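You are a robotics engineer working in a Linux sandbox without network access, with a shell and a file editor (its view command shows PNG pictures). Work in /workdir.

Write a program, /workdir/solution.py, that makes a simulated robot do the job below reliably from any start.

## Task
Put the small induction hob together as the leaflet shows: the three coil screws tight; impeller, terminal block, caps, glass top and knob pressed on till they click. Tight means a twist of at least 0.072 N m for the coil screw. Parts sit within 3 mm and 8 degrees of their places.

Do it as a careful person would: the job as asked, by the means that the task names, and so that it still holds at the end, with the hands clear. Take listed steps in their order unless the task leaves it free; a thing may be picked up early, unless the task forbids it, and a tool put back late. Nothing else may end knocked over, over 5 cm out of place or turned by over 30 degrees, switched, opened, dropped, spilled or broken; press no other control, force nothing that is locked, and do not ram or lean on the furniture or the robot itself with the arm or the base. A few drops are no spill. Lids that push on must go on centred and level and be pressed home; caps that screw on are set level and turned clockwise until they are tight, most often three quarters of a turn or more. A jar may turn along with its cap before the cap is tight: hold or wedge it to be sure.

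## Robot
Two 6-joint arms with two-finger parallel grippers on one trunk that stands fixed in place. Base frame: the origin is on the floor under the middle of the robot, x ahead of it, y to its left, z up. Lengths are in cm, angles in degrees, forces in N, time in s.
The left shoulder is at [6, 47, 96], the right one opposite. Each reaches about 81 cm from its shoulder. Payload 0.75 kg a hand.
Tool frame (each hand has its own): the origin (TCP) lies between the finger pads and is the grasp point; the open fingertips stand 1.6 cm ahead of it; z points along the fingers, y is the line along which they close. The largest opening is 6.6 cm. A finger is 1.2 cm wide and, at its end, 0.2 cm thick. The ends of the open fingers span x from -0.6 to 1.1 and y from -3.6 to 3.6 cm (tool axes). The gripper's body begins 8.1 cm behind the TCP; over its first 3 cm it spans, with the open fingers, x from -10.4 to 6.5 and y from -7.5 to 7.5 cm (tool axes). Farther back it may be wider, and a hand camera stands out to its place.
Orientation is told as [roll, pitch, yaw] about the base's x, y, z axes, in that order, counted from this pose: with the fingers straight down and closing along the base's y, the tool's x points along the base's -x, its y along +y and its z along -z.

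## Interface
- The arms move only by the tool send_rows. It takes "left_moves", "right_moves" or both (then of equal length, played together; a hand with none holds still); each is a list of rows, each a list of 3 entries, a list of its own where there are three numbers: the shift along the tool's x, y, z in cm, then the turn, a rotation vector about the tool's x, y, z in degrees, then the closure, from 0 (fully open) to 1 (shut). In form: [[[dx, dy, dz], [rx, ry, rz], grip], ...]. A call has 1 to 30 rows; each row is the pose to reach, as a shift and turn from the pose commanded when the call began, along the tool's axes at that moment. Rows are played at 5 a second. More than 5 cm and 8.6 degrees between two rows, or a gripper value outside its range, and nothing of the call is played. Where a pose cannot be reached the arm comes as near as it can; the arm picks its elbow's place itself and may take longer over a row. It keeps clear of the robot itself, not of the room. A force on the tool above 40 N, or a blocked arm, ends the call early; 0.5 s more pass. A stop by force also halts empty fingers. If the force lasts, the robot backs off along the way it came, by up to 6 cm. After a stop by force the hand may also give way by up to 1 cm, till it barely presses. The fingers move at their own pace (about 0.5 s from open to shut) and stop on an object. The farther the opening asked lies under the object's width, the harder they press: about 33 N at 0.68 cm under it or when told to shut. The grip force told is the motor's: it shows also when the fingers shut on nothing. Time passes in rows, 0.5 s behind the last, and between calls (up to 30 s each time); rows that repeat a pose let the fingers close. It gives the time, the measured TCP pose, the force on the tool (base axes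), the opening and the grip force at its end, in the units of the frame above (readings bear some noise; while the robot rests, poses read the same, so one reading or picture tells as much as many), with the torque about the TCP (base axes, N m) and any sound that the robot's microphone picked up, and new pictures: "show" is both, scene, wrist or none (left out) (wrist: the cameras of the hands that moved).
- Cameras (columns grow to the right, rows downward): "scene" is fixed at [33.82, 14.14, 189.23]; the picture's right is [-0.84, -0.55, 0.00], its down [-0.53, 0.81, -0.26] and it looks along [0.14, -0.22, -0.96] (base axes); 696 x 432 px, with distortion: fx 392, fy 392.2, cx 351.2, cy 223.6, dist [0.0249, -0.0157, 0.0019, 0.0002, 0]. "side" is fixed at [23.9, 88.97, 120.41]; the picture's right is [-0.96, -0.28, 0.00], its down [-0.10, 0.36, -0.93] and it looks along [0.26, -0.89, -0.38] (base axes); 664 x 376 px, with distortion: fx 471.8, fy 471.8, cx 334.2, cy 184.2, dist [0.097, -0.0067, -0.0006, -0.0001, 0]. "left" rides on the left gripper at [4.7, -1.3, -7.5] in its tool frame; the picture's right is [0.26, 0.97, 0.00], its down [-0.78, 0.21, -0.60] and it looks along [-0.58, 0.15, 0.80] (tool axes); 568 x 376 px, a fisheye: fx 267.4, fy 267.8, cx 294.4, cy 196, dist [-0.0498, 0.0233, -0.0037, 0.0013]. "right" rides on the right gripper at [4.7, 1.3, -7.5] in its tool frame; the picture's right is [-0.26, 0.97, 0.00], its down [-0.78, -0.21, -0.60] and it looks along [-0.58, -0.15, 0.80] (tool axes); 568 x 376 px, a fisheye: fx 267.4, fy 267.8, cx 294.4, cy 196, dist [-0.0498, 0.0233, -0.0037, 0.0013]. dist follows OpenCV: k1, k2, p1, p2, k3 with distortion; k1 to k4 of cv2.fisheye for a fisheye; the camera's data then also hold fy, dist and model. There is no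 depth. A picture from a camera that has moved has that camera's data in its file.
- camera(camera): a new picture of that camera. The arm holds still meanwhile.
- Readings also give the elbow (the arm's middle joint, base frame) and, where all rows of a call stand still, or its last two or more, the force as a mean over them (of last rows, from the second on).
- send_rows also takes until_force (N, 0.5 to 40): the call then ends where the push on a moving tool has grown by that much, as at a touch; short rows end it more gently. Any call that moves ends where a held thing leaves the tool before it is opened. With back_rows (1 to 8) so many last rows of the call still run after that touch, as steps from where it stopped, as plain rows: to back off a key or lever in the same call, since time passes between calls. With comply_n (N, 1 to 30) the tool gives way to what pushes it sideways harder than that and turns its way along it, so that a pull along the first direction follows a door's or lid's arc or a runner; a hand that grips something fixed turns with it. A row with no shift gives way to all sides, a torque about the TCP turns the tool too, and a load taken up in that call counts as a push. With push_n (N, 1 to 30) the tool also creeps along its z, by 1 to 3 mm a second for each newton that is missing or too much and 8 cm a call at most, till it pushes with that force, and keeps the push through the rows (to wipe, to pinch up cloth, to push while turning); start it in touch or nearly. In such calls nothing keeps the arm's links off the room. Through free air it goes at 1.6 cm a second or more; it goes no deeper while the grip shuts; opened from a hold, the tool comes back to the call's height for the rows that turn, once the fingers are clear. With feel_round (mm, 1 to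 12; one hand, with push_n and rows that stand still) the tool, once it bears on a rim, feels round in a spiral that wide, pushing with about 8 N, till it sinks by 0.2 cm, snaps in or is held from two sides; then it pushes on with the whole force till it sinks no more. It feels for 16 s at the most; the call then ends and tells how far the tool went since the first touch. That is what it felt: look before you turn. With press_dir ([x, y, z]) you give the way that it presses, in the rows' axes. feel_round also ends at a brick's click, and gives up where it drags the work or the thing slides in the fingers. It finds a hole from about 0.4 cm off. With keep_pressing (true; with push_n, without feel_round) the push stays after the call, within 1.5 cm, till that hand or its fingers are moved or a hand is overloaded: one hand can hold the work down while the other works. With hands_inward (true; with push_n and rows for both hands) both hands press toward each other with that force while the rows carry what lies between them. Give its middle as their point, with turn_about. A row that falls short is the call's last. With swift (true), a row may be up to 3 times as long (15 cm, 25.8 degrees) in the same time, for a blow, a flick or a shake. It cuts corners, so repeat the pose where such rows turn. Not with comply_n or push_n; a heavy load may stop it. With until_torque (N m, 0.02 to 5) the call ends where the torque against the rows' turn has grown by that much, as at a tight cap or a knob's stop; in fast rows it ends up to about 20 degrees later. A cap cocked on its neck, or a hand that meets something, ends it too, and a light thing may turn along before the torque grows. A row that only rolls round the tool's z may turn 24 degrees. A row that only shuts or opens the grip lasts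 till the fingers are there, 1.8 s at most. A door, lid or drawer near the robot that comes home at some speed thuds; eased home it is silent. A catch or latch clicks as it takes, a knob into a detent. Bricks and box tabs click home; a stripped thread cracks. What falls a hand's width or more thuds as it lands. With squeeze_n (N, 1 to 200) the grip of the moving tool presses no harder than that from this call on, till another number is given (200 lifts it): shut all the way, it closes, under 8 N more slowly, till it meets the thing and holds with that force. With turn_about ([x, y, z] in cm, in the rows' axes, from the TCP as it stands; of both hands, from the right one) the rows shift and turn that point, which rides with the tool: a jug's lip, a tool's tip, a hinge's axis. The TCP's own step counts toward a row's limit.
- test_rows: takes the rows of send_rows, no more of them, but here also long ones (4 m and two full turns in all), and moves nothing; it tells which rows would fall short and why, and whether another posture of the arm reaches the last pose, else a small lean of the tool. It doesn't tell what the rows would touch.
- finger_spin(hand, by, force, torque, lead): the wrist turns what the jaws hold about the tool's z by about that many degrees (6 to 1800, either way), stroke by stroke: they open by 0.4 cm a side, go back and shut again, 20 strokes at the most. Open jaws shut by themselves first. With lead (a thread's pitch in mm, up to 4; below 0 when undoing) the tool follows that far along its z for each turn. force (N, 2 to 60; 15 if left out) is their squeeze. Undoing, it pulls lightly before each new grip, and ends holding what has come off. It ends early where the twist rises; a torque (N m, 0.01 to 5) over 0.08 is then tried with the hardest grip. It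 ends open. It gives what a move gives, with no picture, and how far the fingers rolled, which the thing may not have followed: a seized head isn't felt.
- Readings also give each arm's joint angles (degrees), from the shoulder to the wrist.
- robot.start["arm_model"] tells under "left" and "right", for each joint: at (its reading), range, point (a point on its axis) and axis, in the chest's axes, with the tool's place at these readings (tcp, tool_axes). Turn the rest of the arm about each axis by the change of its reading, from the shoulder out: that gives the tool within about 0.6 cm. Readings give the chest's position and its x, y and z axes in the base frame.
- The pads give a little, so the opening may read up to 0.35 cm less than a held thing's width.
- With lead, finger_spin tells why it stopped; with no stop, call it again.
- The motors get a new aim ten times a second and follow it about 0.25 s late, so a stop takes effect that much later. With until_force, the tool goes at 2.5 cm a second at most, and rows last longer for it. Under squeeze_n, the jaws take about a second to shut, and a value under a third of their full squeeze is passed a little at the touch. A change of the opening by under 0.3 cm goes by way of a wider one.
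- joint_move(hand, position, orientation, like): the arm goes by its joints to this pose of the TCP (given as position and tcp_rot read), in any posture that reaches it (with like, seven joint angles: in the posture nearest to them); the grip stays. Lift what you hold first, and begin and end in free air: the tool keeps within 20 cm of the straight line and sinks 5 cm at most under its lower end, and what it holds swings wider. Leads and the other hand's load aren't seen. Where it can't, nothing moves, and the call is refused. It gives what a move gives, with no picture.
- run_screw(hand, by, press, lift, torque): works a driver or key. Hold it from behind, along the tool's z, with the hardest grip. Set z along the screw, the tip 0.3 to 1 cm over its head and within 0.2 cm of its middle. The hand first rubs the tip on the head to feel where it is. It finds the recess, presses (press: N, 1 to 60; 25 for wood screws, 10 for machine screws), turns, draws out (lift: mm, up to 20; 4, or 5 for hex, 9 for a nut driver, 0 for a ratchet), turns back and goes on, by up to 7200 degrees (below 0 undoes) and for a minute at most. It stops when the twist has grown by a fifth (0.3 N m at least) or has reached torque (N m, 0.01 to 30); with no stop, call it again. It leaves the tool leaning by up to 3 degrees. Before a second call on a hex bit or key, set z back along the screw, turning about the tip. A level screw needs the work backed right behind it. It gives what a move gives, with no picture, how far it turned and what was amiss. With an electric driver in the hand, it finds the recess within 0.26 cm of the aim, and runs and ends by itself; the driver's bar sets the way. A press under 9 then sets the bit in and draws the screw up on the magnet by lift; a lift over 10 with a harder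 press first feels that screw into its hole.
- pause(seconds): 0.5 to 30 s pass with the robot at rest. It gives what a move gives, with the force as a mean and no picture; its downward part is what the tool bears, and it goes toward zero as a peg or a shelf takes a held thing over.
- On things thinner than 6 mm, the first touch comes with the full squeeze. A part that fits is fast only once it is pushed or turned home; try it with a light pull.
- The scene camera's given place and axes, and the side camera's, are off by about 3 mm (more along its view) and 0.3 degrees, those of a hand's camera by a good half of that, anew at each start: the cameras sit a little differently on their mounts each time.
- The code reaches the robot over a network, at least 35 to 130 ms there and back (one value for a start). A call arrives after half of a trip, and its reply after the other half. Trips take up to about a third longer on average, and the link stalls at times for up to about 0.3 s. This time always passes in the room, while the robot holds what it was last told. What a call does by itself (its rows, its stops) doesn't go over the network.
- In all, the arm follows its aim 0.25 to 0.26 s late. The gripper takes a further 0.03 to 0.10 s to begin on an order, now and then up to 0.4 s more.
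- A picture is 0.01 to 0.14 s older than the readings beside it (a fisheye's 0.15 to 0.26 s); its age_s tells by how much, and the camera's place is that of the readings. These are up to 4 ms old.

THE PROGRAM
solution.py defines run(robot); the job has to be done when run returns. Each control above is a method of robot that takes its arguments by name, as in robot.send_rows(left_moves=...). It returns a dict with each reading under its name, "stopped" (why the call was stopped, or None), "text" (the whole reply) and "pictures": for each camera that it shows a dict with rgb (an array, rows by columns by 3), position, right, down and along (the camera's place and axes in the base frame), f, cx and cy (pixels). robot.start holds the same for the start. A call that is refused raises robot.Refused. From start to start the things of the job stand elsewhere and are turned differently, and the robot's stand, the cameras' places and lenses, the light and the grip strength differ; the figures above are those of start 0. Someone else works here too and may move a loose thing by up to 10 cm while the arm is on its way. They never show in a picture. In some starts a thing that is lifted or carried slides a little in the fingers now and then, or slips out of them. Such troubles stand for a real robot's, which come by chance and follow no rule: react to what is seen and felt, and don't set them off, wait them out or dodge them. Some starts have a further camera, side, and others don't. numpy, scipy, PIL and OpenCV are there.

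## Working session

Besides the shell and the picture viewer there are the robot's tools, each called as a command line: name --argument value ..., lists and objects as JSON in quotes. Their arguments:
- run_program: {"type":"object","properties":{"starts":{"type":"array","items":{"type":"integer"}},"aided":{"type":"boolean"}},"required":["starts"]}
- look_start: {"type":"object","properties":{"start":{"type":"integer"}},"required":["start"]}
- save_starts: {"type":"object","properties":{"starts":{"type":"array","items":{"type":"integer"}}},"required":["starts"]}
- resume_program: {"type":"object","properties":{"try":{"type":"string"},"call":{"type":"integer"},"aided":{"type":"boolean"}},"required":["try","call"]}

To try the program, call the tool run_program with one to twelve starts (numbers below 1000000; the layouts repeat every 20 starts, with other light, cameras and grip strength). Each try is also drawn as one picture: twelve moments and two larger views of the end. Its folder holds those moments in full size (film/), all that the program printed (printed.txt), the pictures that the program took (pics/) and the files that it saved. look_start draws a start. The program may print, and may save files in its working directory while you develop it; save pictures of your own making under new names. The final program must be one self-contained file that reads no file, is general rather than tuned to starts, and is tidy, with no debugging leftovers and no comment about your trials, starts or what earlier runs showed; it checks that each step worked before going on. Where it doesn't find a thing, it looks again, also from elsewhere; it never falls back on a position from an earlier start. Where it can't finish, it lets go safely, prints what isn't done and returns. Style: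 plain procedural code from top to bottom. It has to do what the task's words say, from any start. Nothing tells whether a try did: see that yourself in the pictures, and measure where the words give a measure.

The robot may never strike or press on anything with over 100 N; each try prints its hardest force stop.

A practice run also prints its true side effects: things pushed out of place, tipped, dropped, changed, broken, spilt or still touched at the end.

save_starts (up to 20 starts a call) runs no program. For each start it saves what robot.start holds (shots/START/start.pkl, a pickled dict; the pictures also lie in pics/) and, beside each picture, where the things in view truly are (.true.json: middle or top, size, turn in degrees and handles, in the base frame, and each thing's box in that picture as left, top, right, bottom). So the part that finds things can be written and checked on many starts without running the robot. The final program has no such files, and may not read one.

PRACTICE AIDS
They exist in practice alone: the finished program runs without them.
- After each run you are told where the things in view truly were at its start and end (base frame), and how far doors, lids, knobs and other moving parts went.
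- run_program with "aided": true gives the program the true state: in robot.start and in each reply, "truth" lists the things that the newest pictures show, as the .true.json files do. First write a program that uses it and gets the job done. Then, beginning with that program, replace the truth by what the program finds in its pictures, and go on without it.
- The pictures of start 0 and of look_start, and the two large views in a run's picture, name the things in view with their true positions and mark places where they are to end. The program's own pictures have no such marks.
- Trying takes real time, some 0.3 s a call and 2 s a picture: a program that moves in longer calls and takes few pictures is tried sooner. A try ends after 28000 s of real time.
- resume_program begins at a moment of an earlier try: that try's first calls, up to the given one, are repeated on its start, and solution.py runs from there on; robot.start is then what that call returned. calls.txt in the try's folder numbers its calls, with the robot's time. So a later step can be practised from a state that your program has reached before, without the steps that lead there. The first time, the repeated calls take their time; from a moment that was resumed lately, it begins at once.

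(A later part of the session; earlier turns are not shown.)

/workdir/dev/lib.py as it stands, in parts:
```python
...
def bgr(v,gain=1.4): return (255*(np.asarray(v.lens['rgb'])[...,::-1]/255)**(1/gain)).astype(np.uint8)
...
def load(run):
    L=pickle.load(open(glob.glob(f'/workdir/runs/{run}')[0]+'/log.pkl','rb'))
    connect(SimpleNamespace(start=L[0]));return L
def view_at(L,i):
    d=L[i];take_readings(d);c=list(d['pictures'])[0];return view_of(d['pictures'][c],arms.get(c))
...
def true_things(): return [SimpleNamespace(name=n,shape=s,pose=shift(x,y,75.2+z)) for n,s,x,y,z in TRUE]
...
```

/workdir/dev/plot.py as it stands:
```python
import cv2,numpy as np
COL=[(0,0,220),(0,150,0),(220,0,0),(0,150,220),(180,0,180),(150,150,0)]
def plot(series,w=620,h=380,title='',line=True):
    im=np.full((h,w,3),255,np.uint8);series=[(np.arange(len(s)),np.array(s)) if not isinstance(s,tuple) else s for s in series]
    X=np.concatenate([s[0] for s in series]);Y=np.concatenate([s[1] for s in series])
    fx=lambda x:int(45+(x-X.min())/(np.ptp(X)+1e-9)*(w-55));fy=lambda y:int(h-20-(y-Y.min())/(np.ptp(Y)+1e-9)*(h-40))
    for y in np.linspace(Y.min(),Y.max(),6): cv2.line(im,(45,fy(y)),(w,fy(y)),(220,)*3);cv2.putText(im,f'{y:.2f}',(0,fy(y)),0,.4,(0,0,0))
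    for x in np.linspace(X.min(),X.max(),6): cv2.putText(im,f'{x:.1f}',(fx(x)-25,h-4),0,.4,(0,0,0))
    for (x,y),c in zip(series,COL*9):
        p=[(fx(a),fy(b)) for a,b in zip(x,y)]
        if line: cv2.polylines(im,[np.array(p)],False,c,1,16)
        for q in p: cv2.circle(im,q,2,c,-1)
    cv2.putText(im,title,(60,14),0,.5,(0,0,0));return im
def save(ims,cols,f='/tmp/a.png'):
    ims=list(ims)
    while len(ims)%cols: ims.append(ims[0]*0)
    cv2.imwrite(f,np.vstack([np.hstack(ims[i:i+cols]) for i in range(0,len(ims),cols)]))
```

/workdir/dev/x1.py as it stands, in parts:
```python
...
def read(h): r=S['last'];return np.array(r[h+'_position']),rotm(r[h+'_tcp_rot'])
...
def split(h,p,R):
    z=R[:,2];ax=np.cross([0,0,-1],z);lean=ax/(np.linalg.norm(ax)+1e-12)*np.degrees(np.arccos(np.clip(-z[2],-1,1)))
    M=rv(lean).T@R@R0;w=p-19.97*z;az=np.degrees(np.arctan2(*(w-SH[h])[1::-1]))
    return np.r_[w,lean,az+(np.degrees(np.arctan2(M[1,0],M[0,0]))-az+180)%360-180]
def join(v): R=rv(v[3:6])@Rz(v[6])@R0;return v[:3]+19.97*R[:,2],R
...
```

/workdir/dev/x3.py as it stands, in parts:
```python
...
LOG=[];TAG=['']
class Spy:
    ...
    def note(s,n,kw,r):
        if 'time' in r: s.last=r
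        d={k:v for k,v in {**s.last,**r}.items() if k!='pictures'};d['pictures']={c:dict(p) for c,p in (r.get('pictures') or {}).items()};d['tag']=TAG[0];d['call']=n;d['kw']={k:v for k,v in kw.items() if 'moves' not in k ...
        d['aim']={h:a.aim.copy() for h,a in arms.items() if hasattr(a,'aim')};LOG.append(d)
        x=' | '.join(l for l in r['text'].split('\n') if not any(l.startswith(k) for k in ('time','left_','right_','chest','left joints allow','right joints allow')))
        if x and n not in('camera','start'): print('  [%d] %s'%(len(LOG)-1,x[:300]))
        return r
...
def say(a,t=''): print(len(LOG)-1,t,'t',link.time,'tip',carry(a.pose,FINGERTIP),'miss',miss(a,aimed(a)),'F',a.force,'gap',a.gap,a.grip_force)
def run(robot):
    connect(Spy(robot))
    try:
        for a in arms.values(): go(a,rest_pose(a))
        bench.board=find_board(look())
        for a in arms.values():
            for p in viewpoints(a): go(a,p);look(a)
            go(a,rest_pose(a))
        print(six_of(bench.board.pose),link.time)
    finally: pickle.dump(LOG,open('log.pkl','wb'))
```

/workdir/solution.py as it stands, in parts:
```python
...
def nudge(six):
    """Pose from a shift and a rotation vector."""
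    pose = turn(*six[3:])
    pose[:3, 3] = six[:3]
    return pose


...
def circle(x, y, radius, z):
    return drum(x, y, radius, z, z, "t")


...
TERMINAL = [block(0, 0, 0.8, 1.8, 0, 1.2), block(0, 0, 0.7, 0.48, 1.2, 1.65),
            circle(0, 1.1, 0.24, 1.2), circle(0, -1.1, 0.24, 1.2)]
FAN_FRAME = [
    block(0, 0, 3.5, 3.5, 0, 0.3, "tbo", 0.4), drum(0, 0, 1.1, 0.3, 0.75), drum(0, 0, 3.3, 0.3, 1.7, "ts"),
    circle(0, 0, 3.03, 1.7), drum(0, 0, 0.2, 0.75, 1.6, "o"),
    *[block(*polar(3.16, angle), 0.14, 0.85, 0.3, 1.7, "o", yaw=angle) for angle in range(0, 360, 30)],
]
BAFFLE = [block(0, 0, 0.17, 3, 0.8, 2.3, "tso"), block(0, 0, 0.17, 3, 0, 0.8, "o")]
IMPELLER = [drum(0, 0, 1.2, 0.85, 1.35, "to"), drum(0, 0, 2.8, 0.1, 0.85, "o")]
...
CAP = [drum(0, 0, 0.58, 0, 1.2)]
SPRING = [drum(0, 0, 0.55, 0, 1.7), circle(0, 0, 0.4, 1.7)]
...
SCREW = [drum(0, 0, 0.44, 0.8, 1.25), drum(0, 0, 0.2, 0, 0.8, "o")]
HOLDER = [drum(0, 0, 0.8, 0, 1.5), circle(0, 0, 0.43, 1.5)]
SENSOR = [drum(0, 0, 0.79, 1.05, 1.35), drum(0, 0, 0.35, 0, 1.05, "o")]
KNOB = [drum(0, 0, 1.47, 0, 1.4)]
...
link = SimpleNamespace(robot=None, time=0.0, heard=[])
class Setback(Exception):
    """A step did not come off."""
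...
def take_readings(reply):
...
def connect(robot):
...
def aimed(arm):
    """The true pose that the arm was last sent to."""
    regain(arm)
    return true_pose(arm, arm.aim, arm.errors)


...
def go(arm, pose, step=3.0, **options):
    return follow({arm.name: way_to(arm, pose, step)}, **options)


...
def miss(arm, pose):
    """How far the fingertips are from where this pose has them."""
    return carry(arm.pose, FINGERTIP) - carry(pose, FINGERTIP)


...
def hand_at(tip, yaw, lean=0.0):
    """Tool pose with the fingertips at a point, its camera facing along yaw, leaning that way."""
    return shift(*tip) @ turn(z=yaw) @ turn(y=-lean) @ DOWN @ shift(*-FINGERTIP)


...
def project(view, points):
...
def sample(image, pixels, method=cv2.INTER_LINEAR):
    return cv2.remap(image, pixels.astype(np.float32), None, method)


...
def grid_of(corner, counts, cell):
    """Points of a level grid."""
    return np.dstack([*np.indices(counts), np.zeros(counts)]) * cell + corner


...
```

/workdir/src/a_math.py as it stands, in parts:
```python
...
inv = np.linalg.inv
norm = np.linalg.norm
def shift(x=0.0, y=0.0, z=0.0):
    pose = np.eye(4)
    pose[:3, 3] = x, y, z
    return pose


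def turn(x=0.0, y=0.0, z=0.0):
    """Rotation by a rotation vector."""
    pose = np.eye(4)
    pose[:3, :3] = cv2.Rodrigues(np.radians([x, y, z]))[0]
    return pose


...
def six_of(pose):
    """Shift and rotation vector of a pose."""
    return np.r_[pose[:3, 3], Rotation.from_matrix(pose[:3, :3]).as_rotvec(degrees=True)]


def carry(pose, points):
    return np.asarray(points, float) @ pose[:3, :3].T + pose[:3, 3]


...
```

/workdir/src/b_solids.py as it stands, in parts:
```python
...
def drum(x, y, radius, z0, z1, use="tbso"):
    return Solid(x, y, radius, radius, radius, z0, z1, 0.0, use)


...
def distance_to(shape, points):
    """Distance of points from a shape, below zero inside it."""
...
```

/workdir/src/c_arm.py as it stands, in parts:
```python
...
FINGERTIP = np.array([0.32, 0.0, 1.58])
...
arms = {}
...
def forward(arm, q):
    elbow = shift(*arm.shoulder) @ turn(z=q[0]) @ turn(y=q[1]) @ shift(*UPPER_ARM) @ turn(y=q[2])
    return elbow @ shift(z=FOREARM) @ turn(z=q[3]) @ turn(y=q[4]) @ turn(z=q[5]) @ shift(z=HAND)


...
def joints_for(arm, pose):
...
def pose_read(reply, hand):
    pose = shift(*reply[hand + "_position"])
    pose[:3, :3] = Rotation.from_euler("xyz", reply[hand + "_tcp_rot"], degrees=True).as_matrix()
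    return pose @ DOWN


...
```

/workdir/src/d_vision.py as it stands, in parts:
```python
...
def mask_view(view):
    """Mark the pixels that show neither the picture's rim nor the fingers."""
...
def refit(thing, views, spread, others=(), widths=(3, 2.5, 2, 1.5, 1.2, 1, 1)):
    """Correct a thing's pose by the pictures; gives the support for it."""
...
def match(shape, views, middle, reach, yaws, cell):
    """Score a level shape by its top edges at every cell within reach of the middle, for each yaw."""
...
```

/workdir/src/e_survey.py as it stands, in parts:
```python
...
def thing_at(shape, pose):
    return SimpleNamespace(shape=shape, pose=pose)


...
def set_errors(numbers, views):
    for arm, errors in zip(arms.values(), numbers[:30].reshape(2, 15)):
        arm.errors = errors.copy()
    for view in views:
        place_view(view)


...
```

View /tmp/a.png

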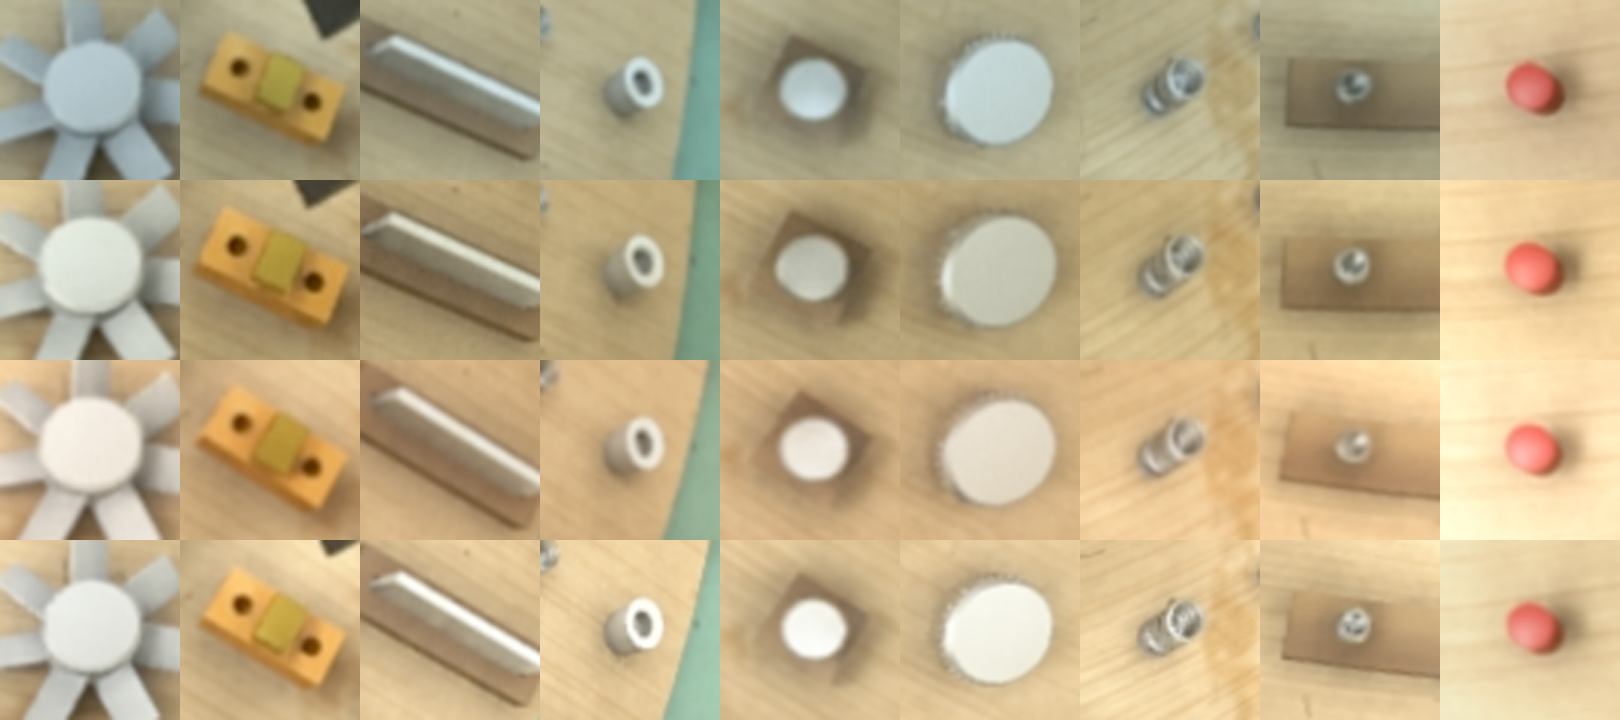

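```bash
cd /workdir && cat > /tmp/v.py <<'E'
exec(open('/workdir/dev/lib.py').read())
CAP[:]=[drum(0,0,.59,0,1.05)];KNOB[:]=[drum(0,0,1.4,0,1.4)];SCREW[:]=[drum(0,0,.42,.85,1.15),drum(0,0,.2,0,.85,'o')];SENSOR[0]=drum(0,0,.77,1.05,1.35)
K=[('fan',FAN_FRAME,np.arange(0,90,4),1,.2),('impeller',IMPELLER,[0],1,.1),('terminal',TERMINAL,np.arange(0,180,5),1,.15),('baffle',BAFFLE,np.arange(0,180,3),1,.15),('knob',KNOB,[0],1,.1),('holder',HOLDER,[0],1,.1),('sensor',SENSOR,[0],1,.1),('cap',CAP,[0],4,.1),('spring',SPRING,[0],2,.1),('screw',SCREW,[0],3,.1)]
for st in sys.argv[1:]:
    L=load('016_start'+st);V=[view_at(L,i) for i,d in enumerate(L) if i and d['pictures']][1:]
    E,P=pickle.load(open(f'/tmp/cal{st}.pkl','rb'));set_errors(np.r_[E['left'],E['right']],V)
    T=true_things();D=P[1]@inv(T[1].pose)
    for t in T: t.pose=D@t.pose
    for v in V: mask_view(v)
    for n,s,yaws,cnt,cell in K:
        t0=time.time();sc,pl=match(s,V,T[0].pose[:3,3],(20,46),yaws,cell);b=sc.max(0);w=sc.argmax(0)
        for t in T[1:6]: b[distance_to([x._replace(z0=-9,z1=9) for x in t.shape[:3]],carry(inv(t.pose),pl))<.3]=-1
        out=[]
        for k in range(cnt+3):
            i,j=np.unravel_index(b.argmax(),b.shape);p=pl[i,j];t=min(T[6:],key=lambda t:norm(t.pose[:2,3]-p[:2]));d=norm(t.pose[:2,3]-p[:2])
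            th=thing_at(s,shift(*p)@turn(z=yaws[w[i,j]]));su=refit(th,[v for v in V if norm(v.pose[:3,3]-p)<36],[.2,.2,1e-3,1e-3,1e-3,3],T[1:6],(1.5,1,1))
            out.append(f"{t.name if d<.4 else p[:2].round()} {b[i,j]:.2f}/{su:.2f}");b[norm(pl-p,axis=-1)<2]=-1
        print(n,round(time.time()-t0,1),':',' | '.join(out))
E
python /tmp/v.py 18 1
```

```text
fan 0.8 : fan 0.73/0.79 | [ 67. -41.] 0.33/0.34 | [39. 39.] 0.31/0.23 | [ 50. -43.] 0.25/0.26
impeller 0.7 : impeller 0.80/0.89 | knob 0.72/0.31 | [ 69. -41.] 0.55/0.53 | [ 40. -33.] 0.54/0.57
terminal 0.9 : terminal 0.53/0.79 | [ 46. -43.] 0.35/0.40 | [36. 37.] 0.33/0.51 | [35. 10.] 0.33/0.28
baffle 0.8 : baffle 0.89/0.89 | [42. -2.] 0.84/0.60 | [43. -0.] 0.83/0.75 | [41.  1.] 0.82/0.43
knob 0.6 : knob 0.91/0.78 | [40. 37.] 0.48/0.47 | [ 40. -33.] 0.46/0.36 | [40. 40.] 0.38/0.41
holder 0.7 : holder 0.85/0.81 | sensor 0.65/0.52 | cap 0.49/0.41 | [ 46. -35.] 0.41/0.33
sensor 0.6 : sensor 0.93/0.88 | holder 0.77/0.78 | cap 0.58/0.46 | cap 0.50/0.44
cap 0.7 : sensor 0.74/0.41 | holder 0.72/0.53 | cap 0.69/0.91 | cap 0.68/0.92 | cap 0.67/0.88 | cap 0.66/0.90 | [ 60. -44.] 0.57/0.43
spring 0.7 : holder 0.81/0.59 | spring 0.54/0.72 | spring 0.50/0.63 | sensor 0.50/0.31 | screw 0.48/0.51
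screw 0.6 : holder 0.79/0.77 | screw 0.64/0.76 | [ 47. -35.] 0.61/0.45 | [ 47. -33.] 0.57/0.41 | cap 0.52/0.74 | cap 0.50/0.78
fan 0.7 : fan 0.67/0.79 | [ 68. -41.] 0.32/0.33 | [40. 39.] 0.32/0.25 | [ 51. -43.] 0.25/0.23
impeller 0.6 : impeller 0.75/0.88 | knob 0.69/0.39 | [ 41. -33.] 0.45/0.53 | [40. 37.] 0.42/0.43
terminal 0.9 : terminal 0.53/0.79 | [36. 10.] 0.34/0.38 | [ 36. -12.] 0.33/0.32 | [36. 37.] 0.33/0.48
baffle 0.8 : baffle 0.87/0.88 | [42. -3.] 0.84/0.48 | [42. -1.] 0.82/0.47 | [44. 35.] 0.80/0.80
knob 0.7 : knob 0.90/0.79 | [40. 37.] 0.44/0.38 | [40. 41.] 0.40/0.46 | [ 41. -33.] 0.38/0.33
holder 0.8 : holder 0.85/0.85 | sensor 0.62/0.56 | cap 0.50/0.60 | cap 0.49/0.46
sensor 0.8 : sensor 0.90/0.86 | holder 0.77/0.80 | cap 0.58/0.51 | cap 0.54/0.50
cap 0.8 : cap 0.75/0.91 | cap 0.74/0.93 | sensor 0.73/0.43 | [ 53. -44.] 0.65/0.62 | cap 0.64/0.87 | cap 0.62/0.89 | [ 60. -43.] 0.53/0.40
spring 0.8 : holder 0.69/0.61 | cap 0.63/0.76 | [40. 37.] 0.56/0.41 | cap 0.54/0.62 | sensor 0.48/0.38
screw 0.8 : holder 0.72/0.72 | [ 47. -33.] 0.62/0.42 | screw 0.61/0.70 | [40. 37.] 0.60/0.57 | [ 47. -35.] 0.60/0.43 | cap 0.57/0.76
```

```bash
cd /workdir && python - <<'E'
exec(open('/workdir/dev/lib.py').read())
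X=[];Y=[]
for r in sorted(glob.glob('/workdir/runs/0*')):
    try: L=load(r.split('/')[-1])
    except Exception as e: print(r,e);continue
    print(r[-12:],len(L),[k for k in L[-1] if not k.startswith(('left','right','chest'))]) if r[-12:-8] in('/005','/009','/014','/012') else 0
L=load('012*');print(L[10].get('cmd'),L[10]['kw'])
E
```

```text
/005_start17 123 ['stopped', 'text', 'time', 'truth', 'pictures', 'tag', 'cmd']
/009_start17 79 ['stopped', 'text', 'time', 'truth', 'pictures', 'tag', 'call', 'kw', 'aim']
/012_start17 41 ['stopped', 'text', 'time', 'truth', 'pictures', 'tag', 'cmd']
/014_start17 77 ['stopped', 'text', 'time', 'truth', 'pictures', 'tag', 'cmd']Traceback (most recent call last):
  File "<stdin>", line 7, in <module>
KeyError: 'kw'
```

View /workdir/start0/pics/000_side.png

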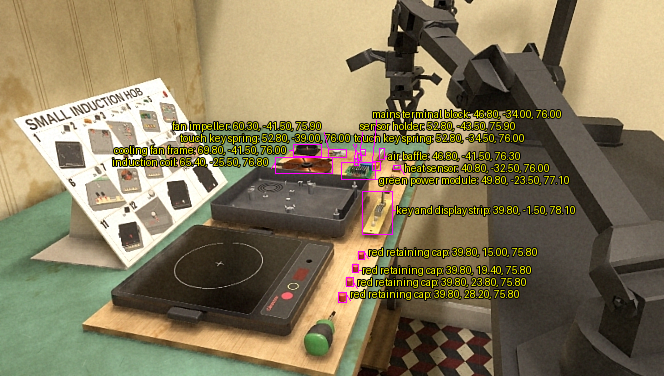

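```bash
cd /workdir && grep -n "cmd" dev/x1.py | head -20; python - <<'E'
exec(open('/workdir/dev/lib.py').read())
X=[];Y=[]
for r in sorted(glob.glob('/workdir/runs/0*')):
    try: L=load(r.split('/')[-1])
    except Exception as e: continue
    if 'cmd' not in L[-1] or r[-11:-8]<'005': continue
    for d in L[3:]:
        for h,a in arms.items():
            try: c=d['cmd'][h]
            except Exception: continue
            if h+'_position' not in d or d['stopped'] or 'reach' in d['text']: continue
            C=np.eye(4)
            if len(c)==2: C[:3,3],C[:3,:3]=c
            else: C=c
            q=joints_for(a,pose_read(d,h));P=forward(a,q)
            J=np.array([six_of(inv(P)@forward(a,q+e)) for e in np.eye(6)*1e-3])*1e3
            f=np.array(d[h+'_ft_force'])@P[:3,:3];t=np.array(d[h+'_wrist_torque'])@P[:3,:3]
            X.append(joints_for(a,C)-q);Y.append(np.degrees(J[:,:3])@f/100+J[:,3:]@t)
X=np.array(X);Y=np.array(Y);k=abs(X).max(1)<8;X=X[k];Y=Y[k]
save([plot([(X[:,j],Y[:,j])],500,320,'q%d'%j,False) for j in range(6)],3)
print(len(X),[round(np.degrees(np.polyfit(X[:,j],Y[:,j],1)[0]),1) for j in range(6)])
E
```

```text
27:    d['tag']=tag;d['cmd']={h:(p.copy(),R.copy()) for h,(p,R) in CMD.items()}
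38:    print(len(LOG)-1,tag,h[0],'t',r['time'],'cmd',CMD[h][0].round(2),'err',(p-CMD[h][0]).round(2),'dq',(ik(h,*CMD[h])-ik(h,p,R)).round(1),'F',r[h+'_ft_force'],'gap',r[h+'_finger_gap'],r[h+'_gripper_force'],r['stopped'] or '',extra(r))
962 [np.float64(-0.3), np.float64(6.3), np.float64(-15.3), np.float64(-7.6), np.float64(-8.4), np.float64(-2.3)]
```

View /tmp/a.png

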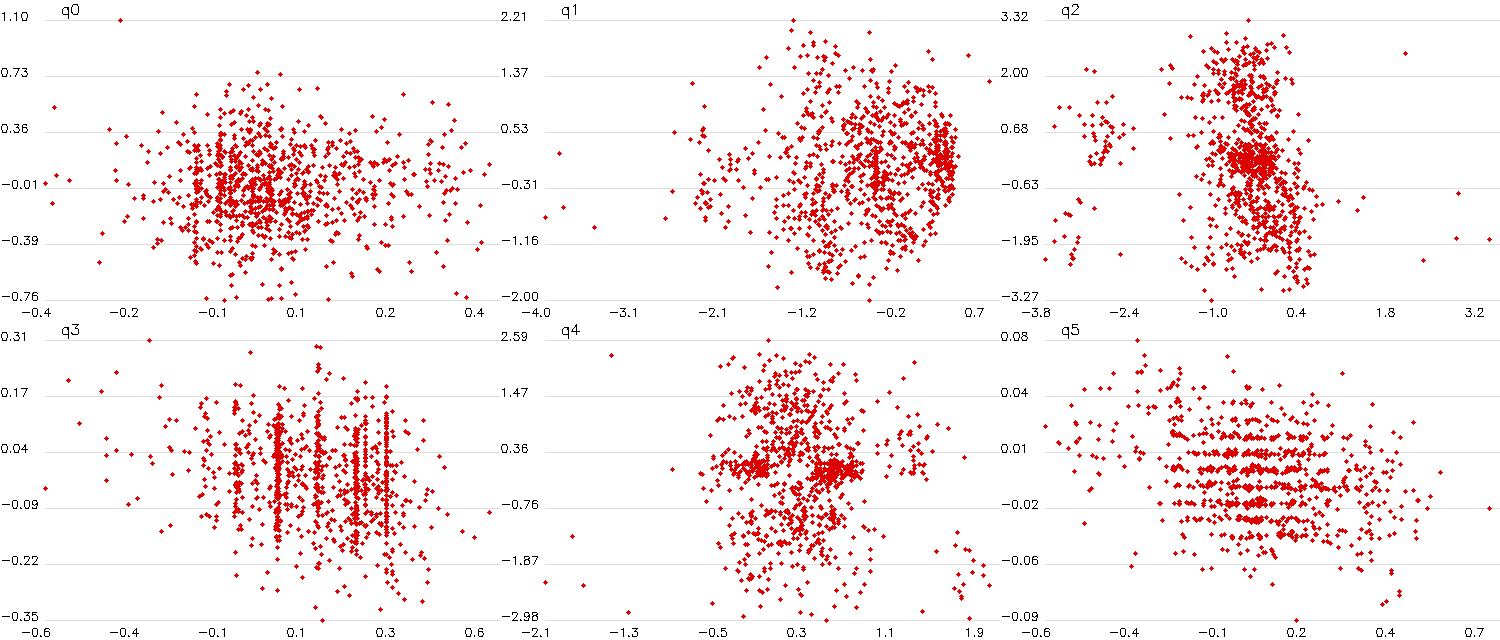

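```bash
cd /workdir && python - <<'E'
s=open('dev/x3.py').read()
open('dev/spy.py','w').write(s[:s.index('def run(robot)')].replace("LOG.append(d)","d['cmd']={h:a.command for h,a in arms.items()};LOG.append(d)"))
E
cat > dev/x4.py <<'E'
def raw(a,q,n=3):
    C=forward(a,q);s=six_of(inv(a.command)@C).round(2)
    r=link.robot.send_rows(**{a.name+'_moves':[[(s[:3]*k).tolist(),(s[3:]*k).tolist(),a.grip] for k in [.5]+[1]*n]});a.command=a.command@nudge(s);take_readings(r)
    if r['stopped']: raise Setback(r['stopped'])
def run(robot):
    connect(Spy(robot));a=arms['right']
    try:
        a.grip=1.
        for x in (60,44):
            go(a,hand_at((x,-51,79),0));go(a,hand_at((x,-51,75),0))
            for z in np.arange(74.7,72,-.3):
                go(a,hand_at((x,-51,z),0))
                if miss(a,aimed(a))[2]>.45: break
            say(a);q=a.q.copy();TAG[0]='k'
            for d in [(0,.5,.5,0,0),(0,1.2,1,0,0),(0,2,1.5,0,0),(0,2,2.3,0,0),(0,2,1.5,0,0),(0,2,.7,0,0),(0,2,1.5,0,0),(0,2,1.5,0,1.5),(0,2,1.5,0,-1.5),(0,2,1.5,0,0),(1,2,1.5,0,0),(1,2,1.5,2,0),(0,2,1.5,0,0),(-1,2,1.5,0,0),(-1,2,1.5,-2,0),(0,2,1.5,0,0),(0,1,1,0,0),(0,0,0,0,0),(0,-1,-.5,0,0)]:
                raw(a,q+(*d,0))
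            TAG[0]='';go(a,hand_at((x,-51,79),0))
    finally: pickle.dump(LOG,open('log.pkl','wb'))
E
cat > mk.sh <<'E'
#!/bin/bash
# mk.sh [harness] : builds solution.py
cd /workdir; cat $(ls src/*.py | sed 's/b_/b1_/' | sort | sed 's/b1_/b_/') ${1:+dev/spy.py dev/$1.py} > solution.py; python -m py_compile solution.py && wc -l solution.py
E
chmod +x mk.sh; ./mk.sh x4
```

```text
842 solution.py
```

run_program --starts '[17]' --aided true

```text
start 17: the program crashed; ended at 58 s after 44 calls; force stops 1, the hardest at 45 N; side effects: none; picture: runs/017_start17/film.png
truly, at the start (base frame, cm): cooling fan frame middle [69.8, -41.5, 76.0], turned -90.0 degrees; green power module middle [49.8, -23.5, 77.1], turned -90.0 degrees; key and display strip middle [39.8, -1.5, 78.1], turned -90.0 degrees; touch key spring middle [52.8, -34.5, 76.0], turned -90.0 degrees; touch key spring middle [52.8, -39.0, 76.0], turned -90.0 degrees; air baffle middle [46.8, -41.5, 76.3], turned -90.0 degrees; induction coil middle [65.4, -25.5, 76.8], turned -90.0 degrees; sensor holder middle [52.8, -43.5, 75.9], turned -90.0 degrees; heat sensor middle [40.8, -32.5, 76.0], turned -90.0 degrees; fan impeller middle [60.3, -41.5, 75.9], turned -90.0 degrees; red retaining cap middle [39.8, 15.0, 75.8], turned -90.0 degrees; red retaining cap middle [39.8, 19.4, 75.8], turned -90.0 degrees; red retaining cap middle [39.8, 23.8, 75.8], turned -90.0 degrees; red retaining cap middle [39.8, 28.2, 75.8], turned -90.0 degrees; mains terminal block middle [46.8, -34.0, 76.0], turned -90.0 degrees; coil screw middle [40.8, -17.5, 75.8], turned -90.0 degrees
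truly, at the end (base frame, cm): cooling fan frame middle [69.8, -41.5, 76.0], turned -90.0 degrees; green power module middle [49.8, -23.5, 77.1], turned -90.0 degrees; key and display strip middle [39.8, -1.5, 78.1], turned -90.0 degrees; touch key spring middle [52.8, -34.5, 76.0], turned -90.0 degrees; touch key spring middle [52.8, -39.0, 76.0], turned -90.0 degrees; air baffle middle [46.8, -41.5, 76.3], turned -90.0 degrees; induction coil middle [65.4, -25.5, 76.8], turned -90.0 degrees; sensor holder middle [52.8, -43.5, 75.9], turned -90.0 degrees; heat sensor middle [40.8, -32.5, 76.0], turned -90.0 degrees; fan impeller middle [60.3, -41.5, 75.9], turned -90.0 degrees; red retaining cap middle [39.8, 15.0, 75.8], turned -90.0 degrees; red retaining cap middle [39.8, 19.4, 75.8], turned -90.0 degrees; red retaining cap middle [39.8, 23.8, 75.8], turned -90.0 degrees; red retaining cap middle [39.8, 28.2, 75.8], turned -90.0 degrees; mains terminal block middle [46.8, -34.0, 76.0], turned -90.0 degrees; coil screw middle [40.8, -17.5, 75.8], turned -90.0 degrees
8  t 10.2 tip [ 59.79 -51.14  73.98] miss [-0.21 -0.14  0.48] F [-11.1   1.4  14.3] gap 0.0 16.8
35  t 45.8 tip [ 43.76 -51.04  73.99] miss [-0.24 -0.04  0.49] F [-13.    1.4  22.5] gap 0.0 17.3
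  [44] stops so far: 1, the hardest at 45 N | stopped in row 4 (right hand): the force on the tool passed its limit at 45 N (the readings are from after the stop); the commanded pose is now the measured one
Traceback (most recent call last):
  File "solution.py", line 840, in run
    raw(a,q+(*d,0))
    ~~~^^^^^^^^^^^^
  File "solution.py", line 828, in raw
    if r['stopped']: raise Setback(r['stopped'])
                     ^^^^^^^^^^^^^^^^^^^^^^^^^^^
<run_path>.Setback: stopped in row 4 (right hand): the force on the tool passed its limit at 45 N (the readings are from after the stop); the commanded pose is now the measured one
```

```bash
cd /workdir && cat > /tmp/k.py <<'E'
exec(open('/workdir/dev/lib.py').read())
L=load(sorted(glob.glob('runs/0*'))[-1][5:]);h='right';a=arms[h];X=[];Y=[]
for d in L:
    if d['tag']=='k':
        q=joints_for(a,pose_read(d,h));P=forward(a,q)
        J=np.array([(carry(forward(a,q+e),FINGERTIP)-carry(P,FINGERTIP)) for e in np.eye(6)*1e-3])*1e3
        F=np.array(d.get(h+'_mean force',d[h+'_ft_force']))
        i=[k for k,x in enumerate(L) if x is d][0]
        if i+1==len(L): break
        X.append(joints_for(a,L[i+1]['cmd'][h])-q);Y.append(-np.degrees(J)@F/100)
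        if len(X)<20: print(X[-1][:5],F,carry(P,FINGERTIP))
X=np.array(X);Y=np.array(Y)
save([plot([(X[:19,j],Y[:19,j]),(X[18:,j],Y[18:,j])],400,260,'q%d'%j) for j in range(5)],3)
print([round(np.polyfit(X[:,j],Y[:,j],1)[0],2) for j in range(5)])
E
python /tmp/k.py
```

```text
[-0.    0.52  0.48  0.    0.  ] [ 1.72 -0.09 14.64] [ 59.78 -51.14  73.99]
[ 0.04  1.29  0.84 -0.12  0.17] [ 4.23 -0.78 19.88] [ 59.78 -51.14  73.98]
[ 0.05  2.07  1.34 -0.12  0.18] [ 4.7  -0.82 25.01] [ 59.78 -51.15  73.97]
[ 0.01  2.24  1.8  -0.02  0.56] [10.2  -0.96 27.59] [ 59.79 -51.14  73.97]
[-0.02  2.28  0.95  0.09  0.57] [ 2.6  -0.35 22.6 ] [ 59.78 -51.14  73.99]
[-0.03  2.17  0.34  0.1   0.4 ] [-3.13  0.26 21.66] [ 59.78 -51.14  73.98]
[-0.03  2.17  1.16  0.1   0.37] [ 5.61 -0.55 25.05] [ 59.78 -51.14  73.98]
[ 0.05  2.15  1.24 -0.12  1.7 ] [11.51 -0.89 20.37] [ 59.76 -51.14  74.  ]
[ 0.07  2.29  0.83 -0.16 -0.62] [-0.25  0.08 32.13] [ 59.81 -51.16  73.94]
[ 0.05  2.33  0.85 -0.14  0.71] [ 2.55 -0.5  26.02] [ 59.78 -51.14  73.98]
[0.92 2.28 0.96 0.2  0.58] [-0.39 -1.93 22.04] [ 59.78 -51.14  73.99]
[1.45 2.21 1.08 0.75 0.42] [ 2.22 -4.19 23.07] [ 59.78 -51.14  73.98]
[ 0.01  2.24  1.01 -0.02  0.55] [ 5.16 -0.24 25.03] [ 59.79 -51.14  73.98]
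[-0.98  2.23  1.01 -0.03  0.56] [ 7.98  1.07 26.33] [ 59.79 -51.15  73.97]
[-1.34  2.22  1.05 -1.01  0.5 ] [ 7.95  3.29 26.17] [ 59.78 -51.15  73.98]
[-0.06  2.27  0.94  0.2   0.6 ] [ 2.43 -0.33 24.15] [ 59.78 -51.15  73.98]
[-0.04  1.07  0.9   0.11  0.04] [-0.66 -0.34 16.73] [ 59.77 -51.13  74.  ]
[-0.01  0.07 -0.09  0.    0.03] [-2.02 -0.14 10.51] [ 59.77 -51.13  74.  ]
[-0.09 -7.05 -2.29  0.35  5.44] [-3.88  0.33  0.65] [ 59.75 -51.14  74.03]
[np.float64(1.35), np.float64(1.78), np.float64(3.16), np.float64(0.62), np.float64(-0.03)]
```

View /tmp/a.png

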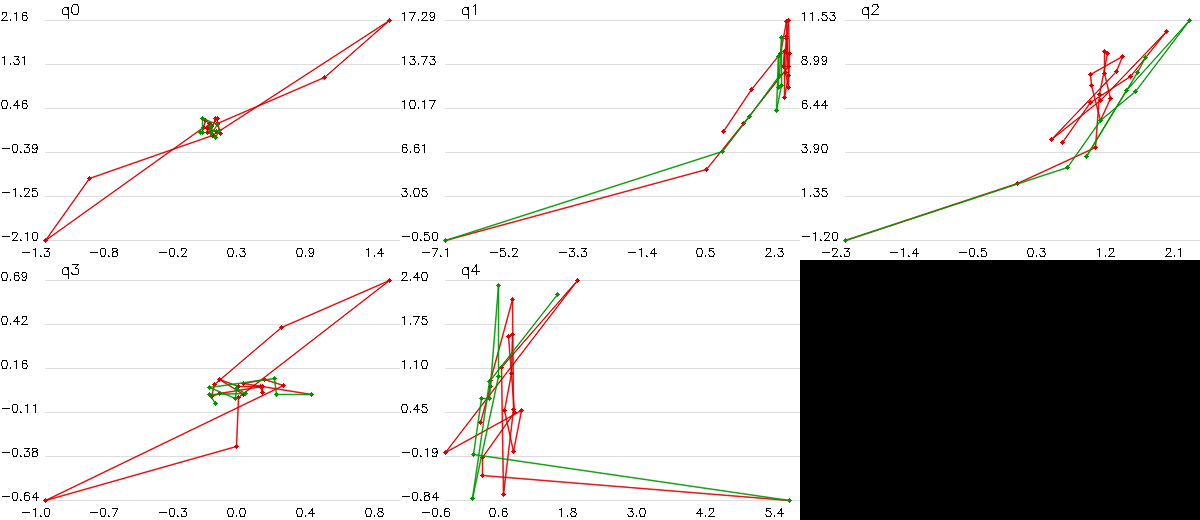

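```bash
cd /workdir
cat > /tmp/v.py <<'E'
exec(open('/workdir/dev/lib.py').read())
st='33'
L=load('016_start'+st);V=[view_at(L,i) for i,d in enumerate(L) if i and d['pictures']][1:]
E,P=pickle.load(open(f'/tmp/cal{st}.pkl','rb'));set_errors(np.r_[E['left'],E['right']],V)
T=true_things();D=P[1]@inv(T[1].pose)
ims=[]
for vi,c,z in((0,(39.8,38),1.8),(1,(39.8,38),1.8),(7,(69.8,-41.5),.3),(10,(40.8,-21.5),.5),(8,(64.3,-25.5),2.2),(7,(60.3,-41.5),.6)):
    g=carry(D,grid_of((c[0]-6,c[1]-6,75.2+z),(400,400),.03));v=V[vi]
    im=sample(bgr(v),project(v,g),cv2.INTER_CUBIC)[::-1,::-1].copy()
    for i in range(13):
        for j in range(13): cv2.circle(im,(int(i*33.33),int(j*33.33)),1+(i==j==6),(255,0,255),-1)
    ims.append(im)
save(ims,3)
E
python /tmp/v.py
```

```text
(no output)
```

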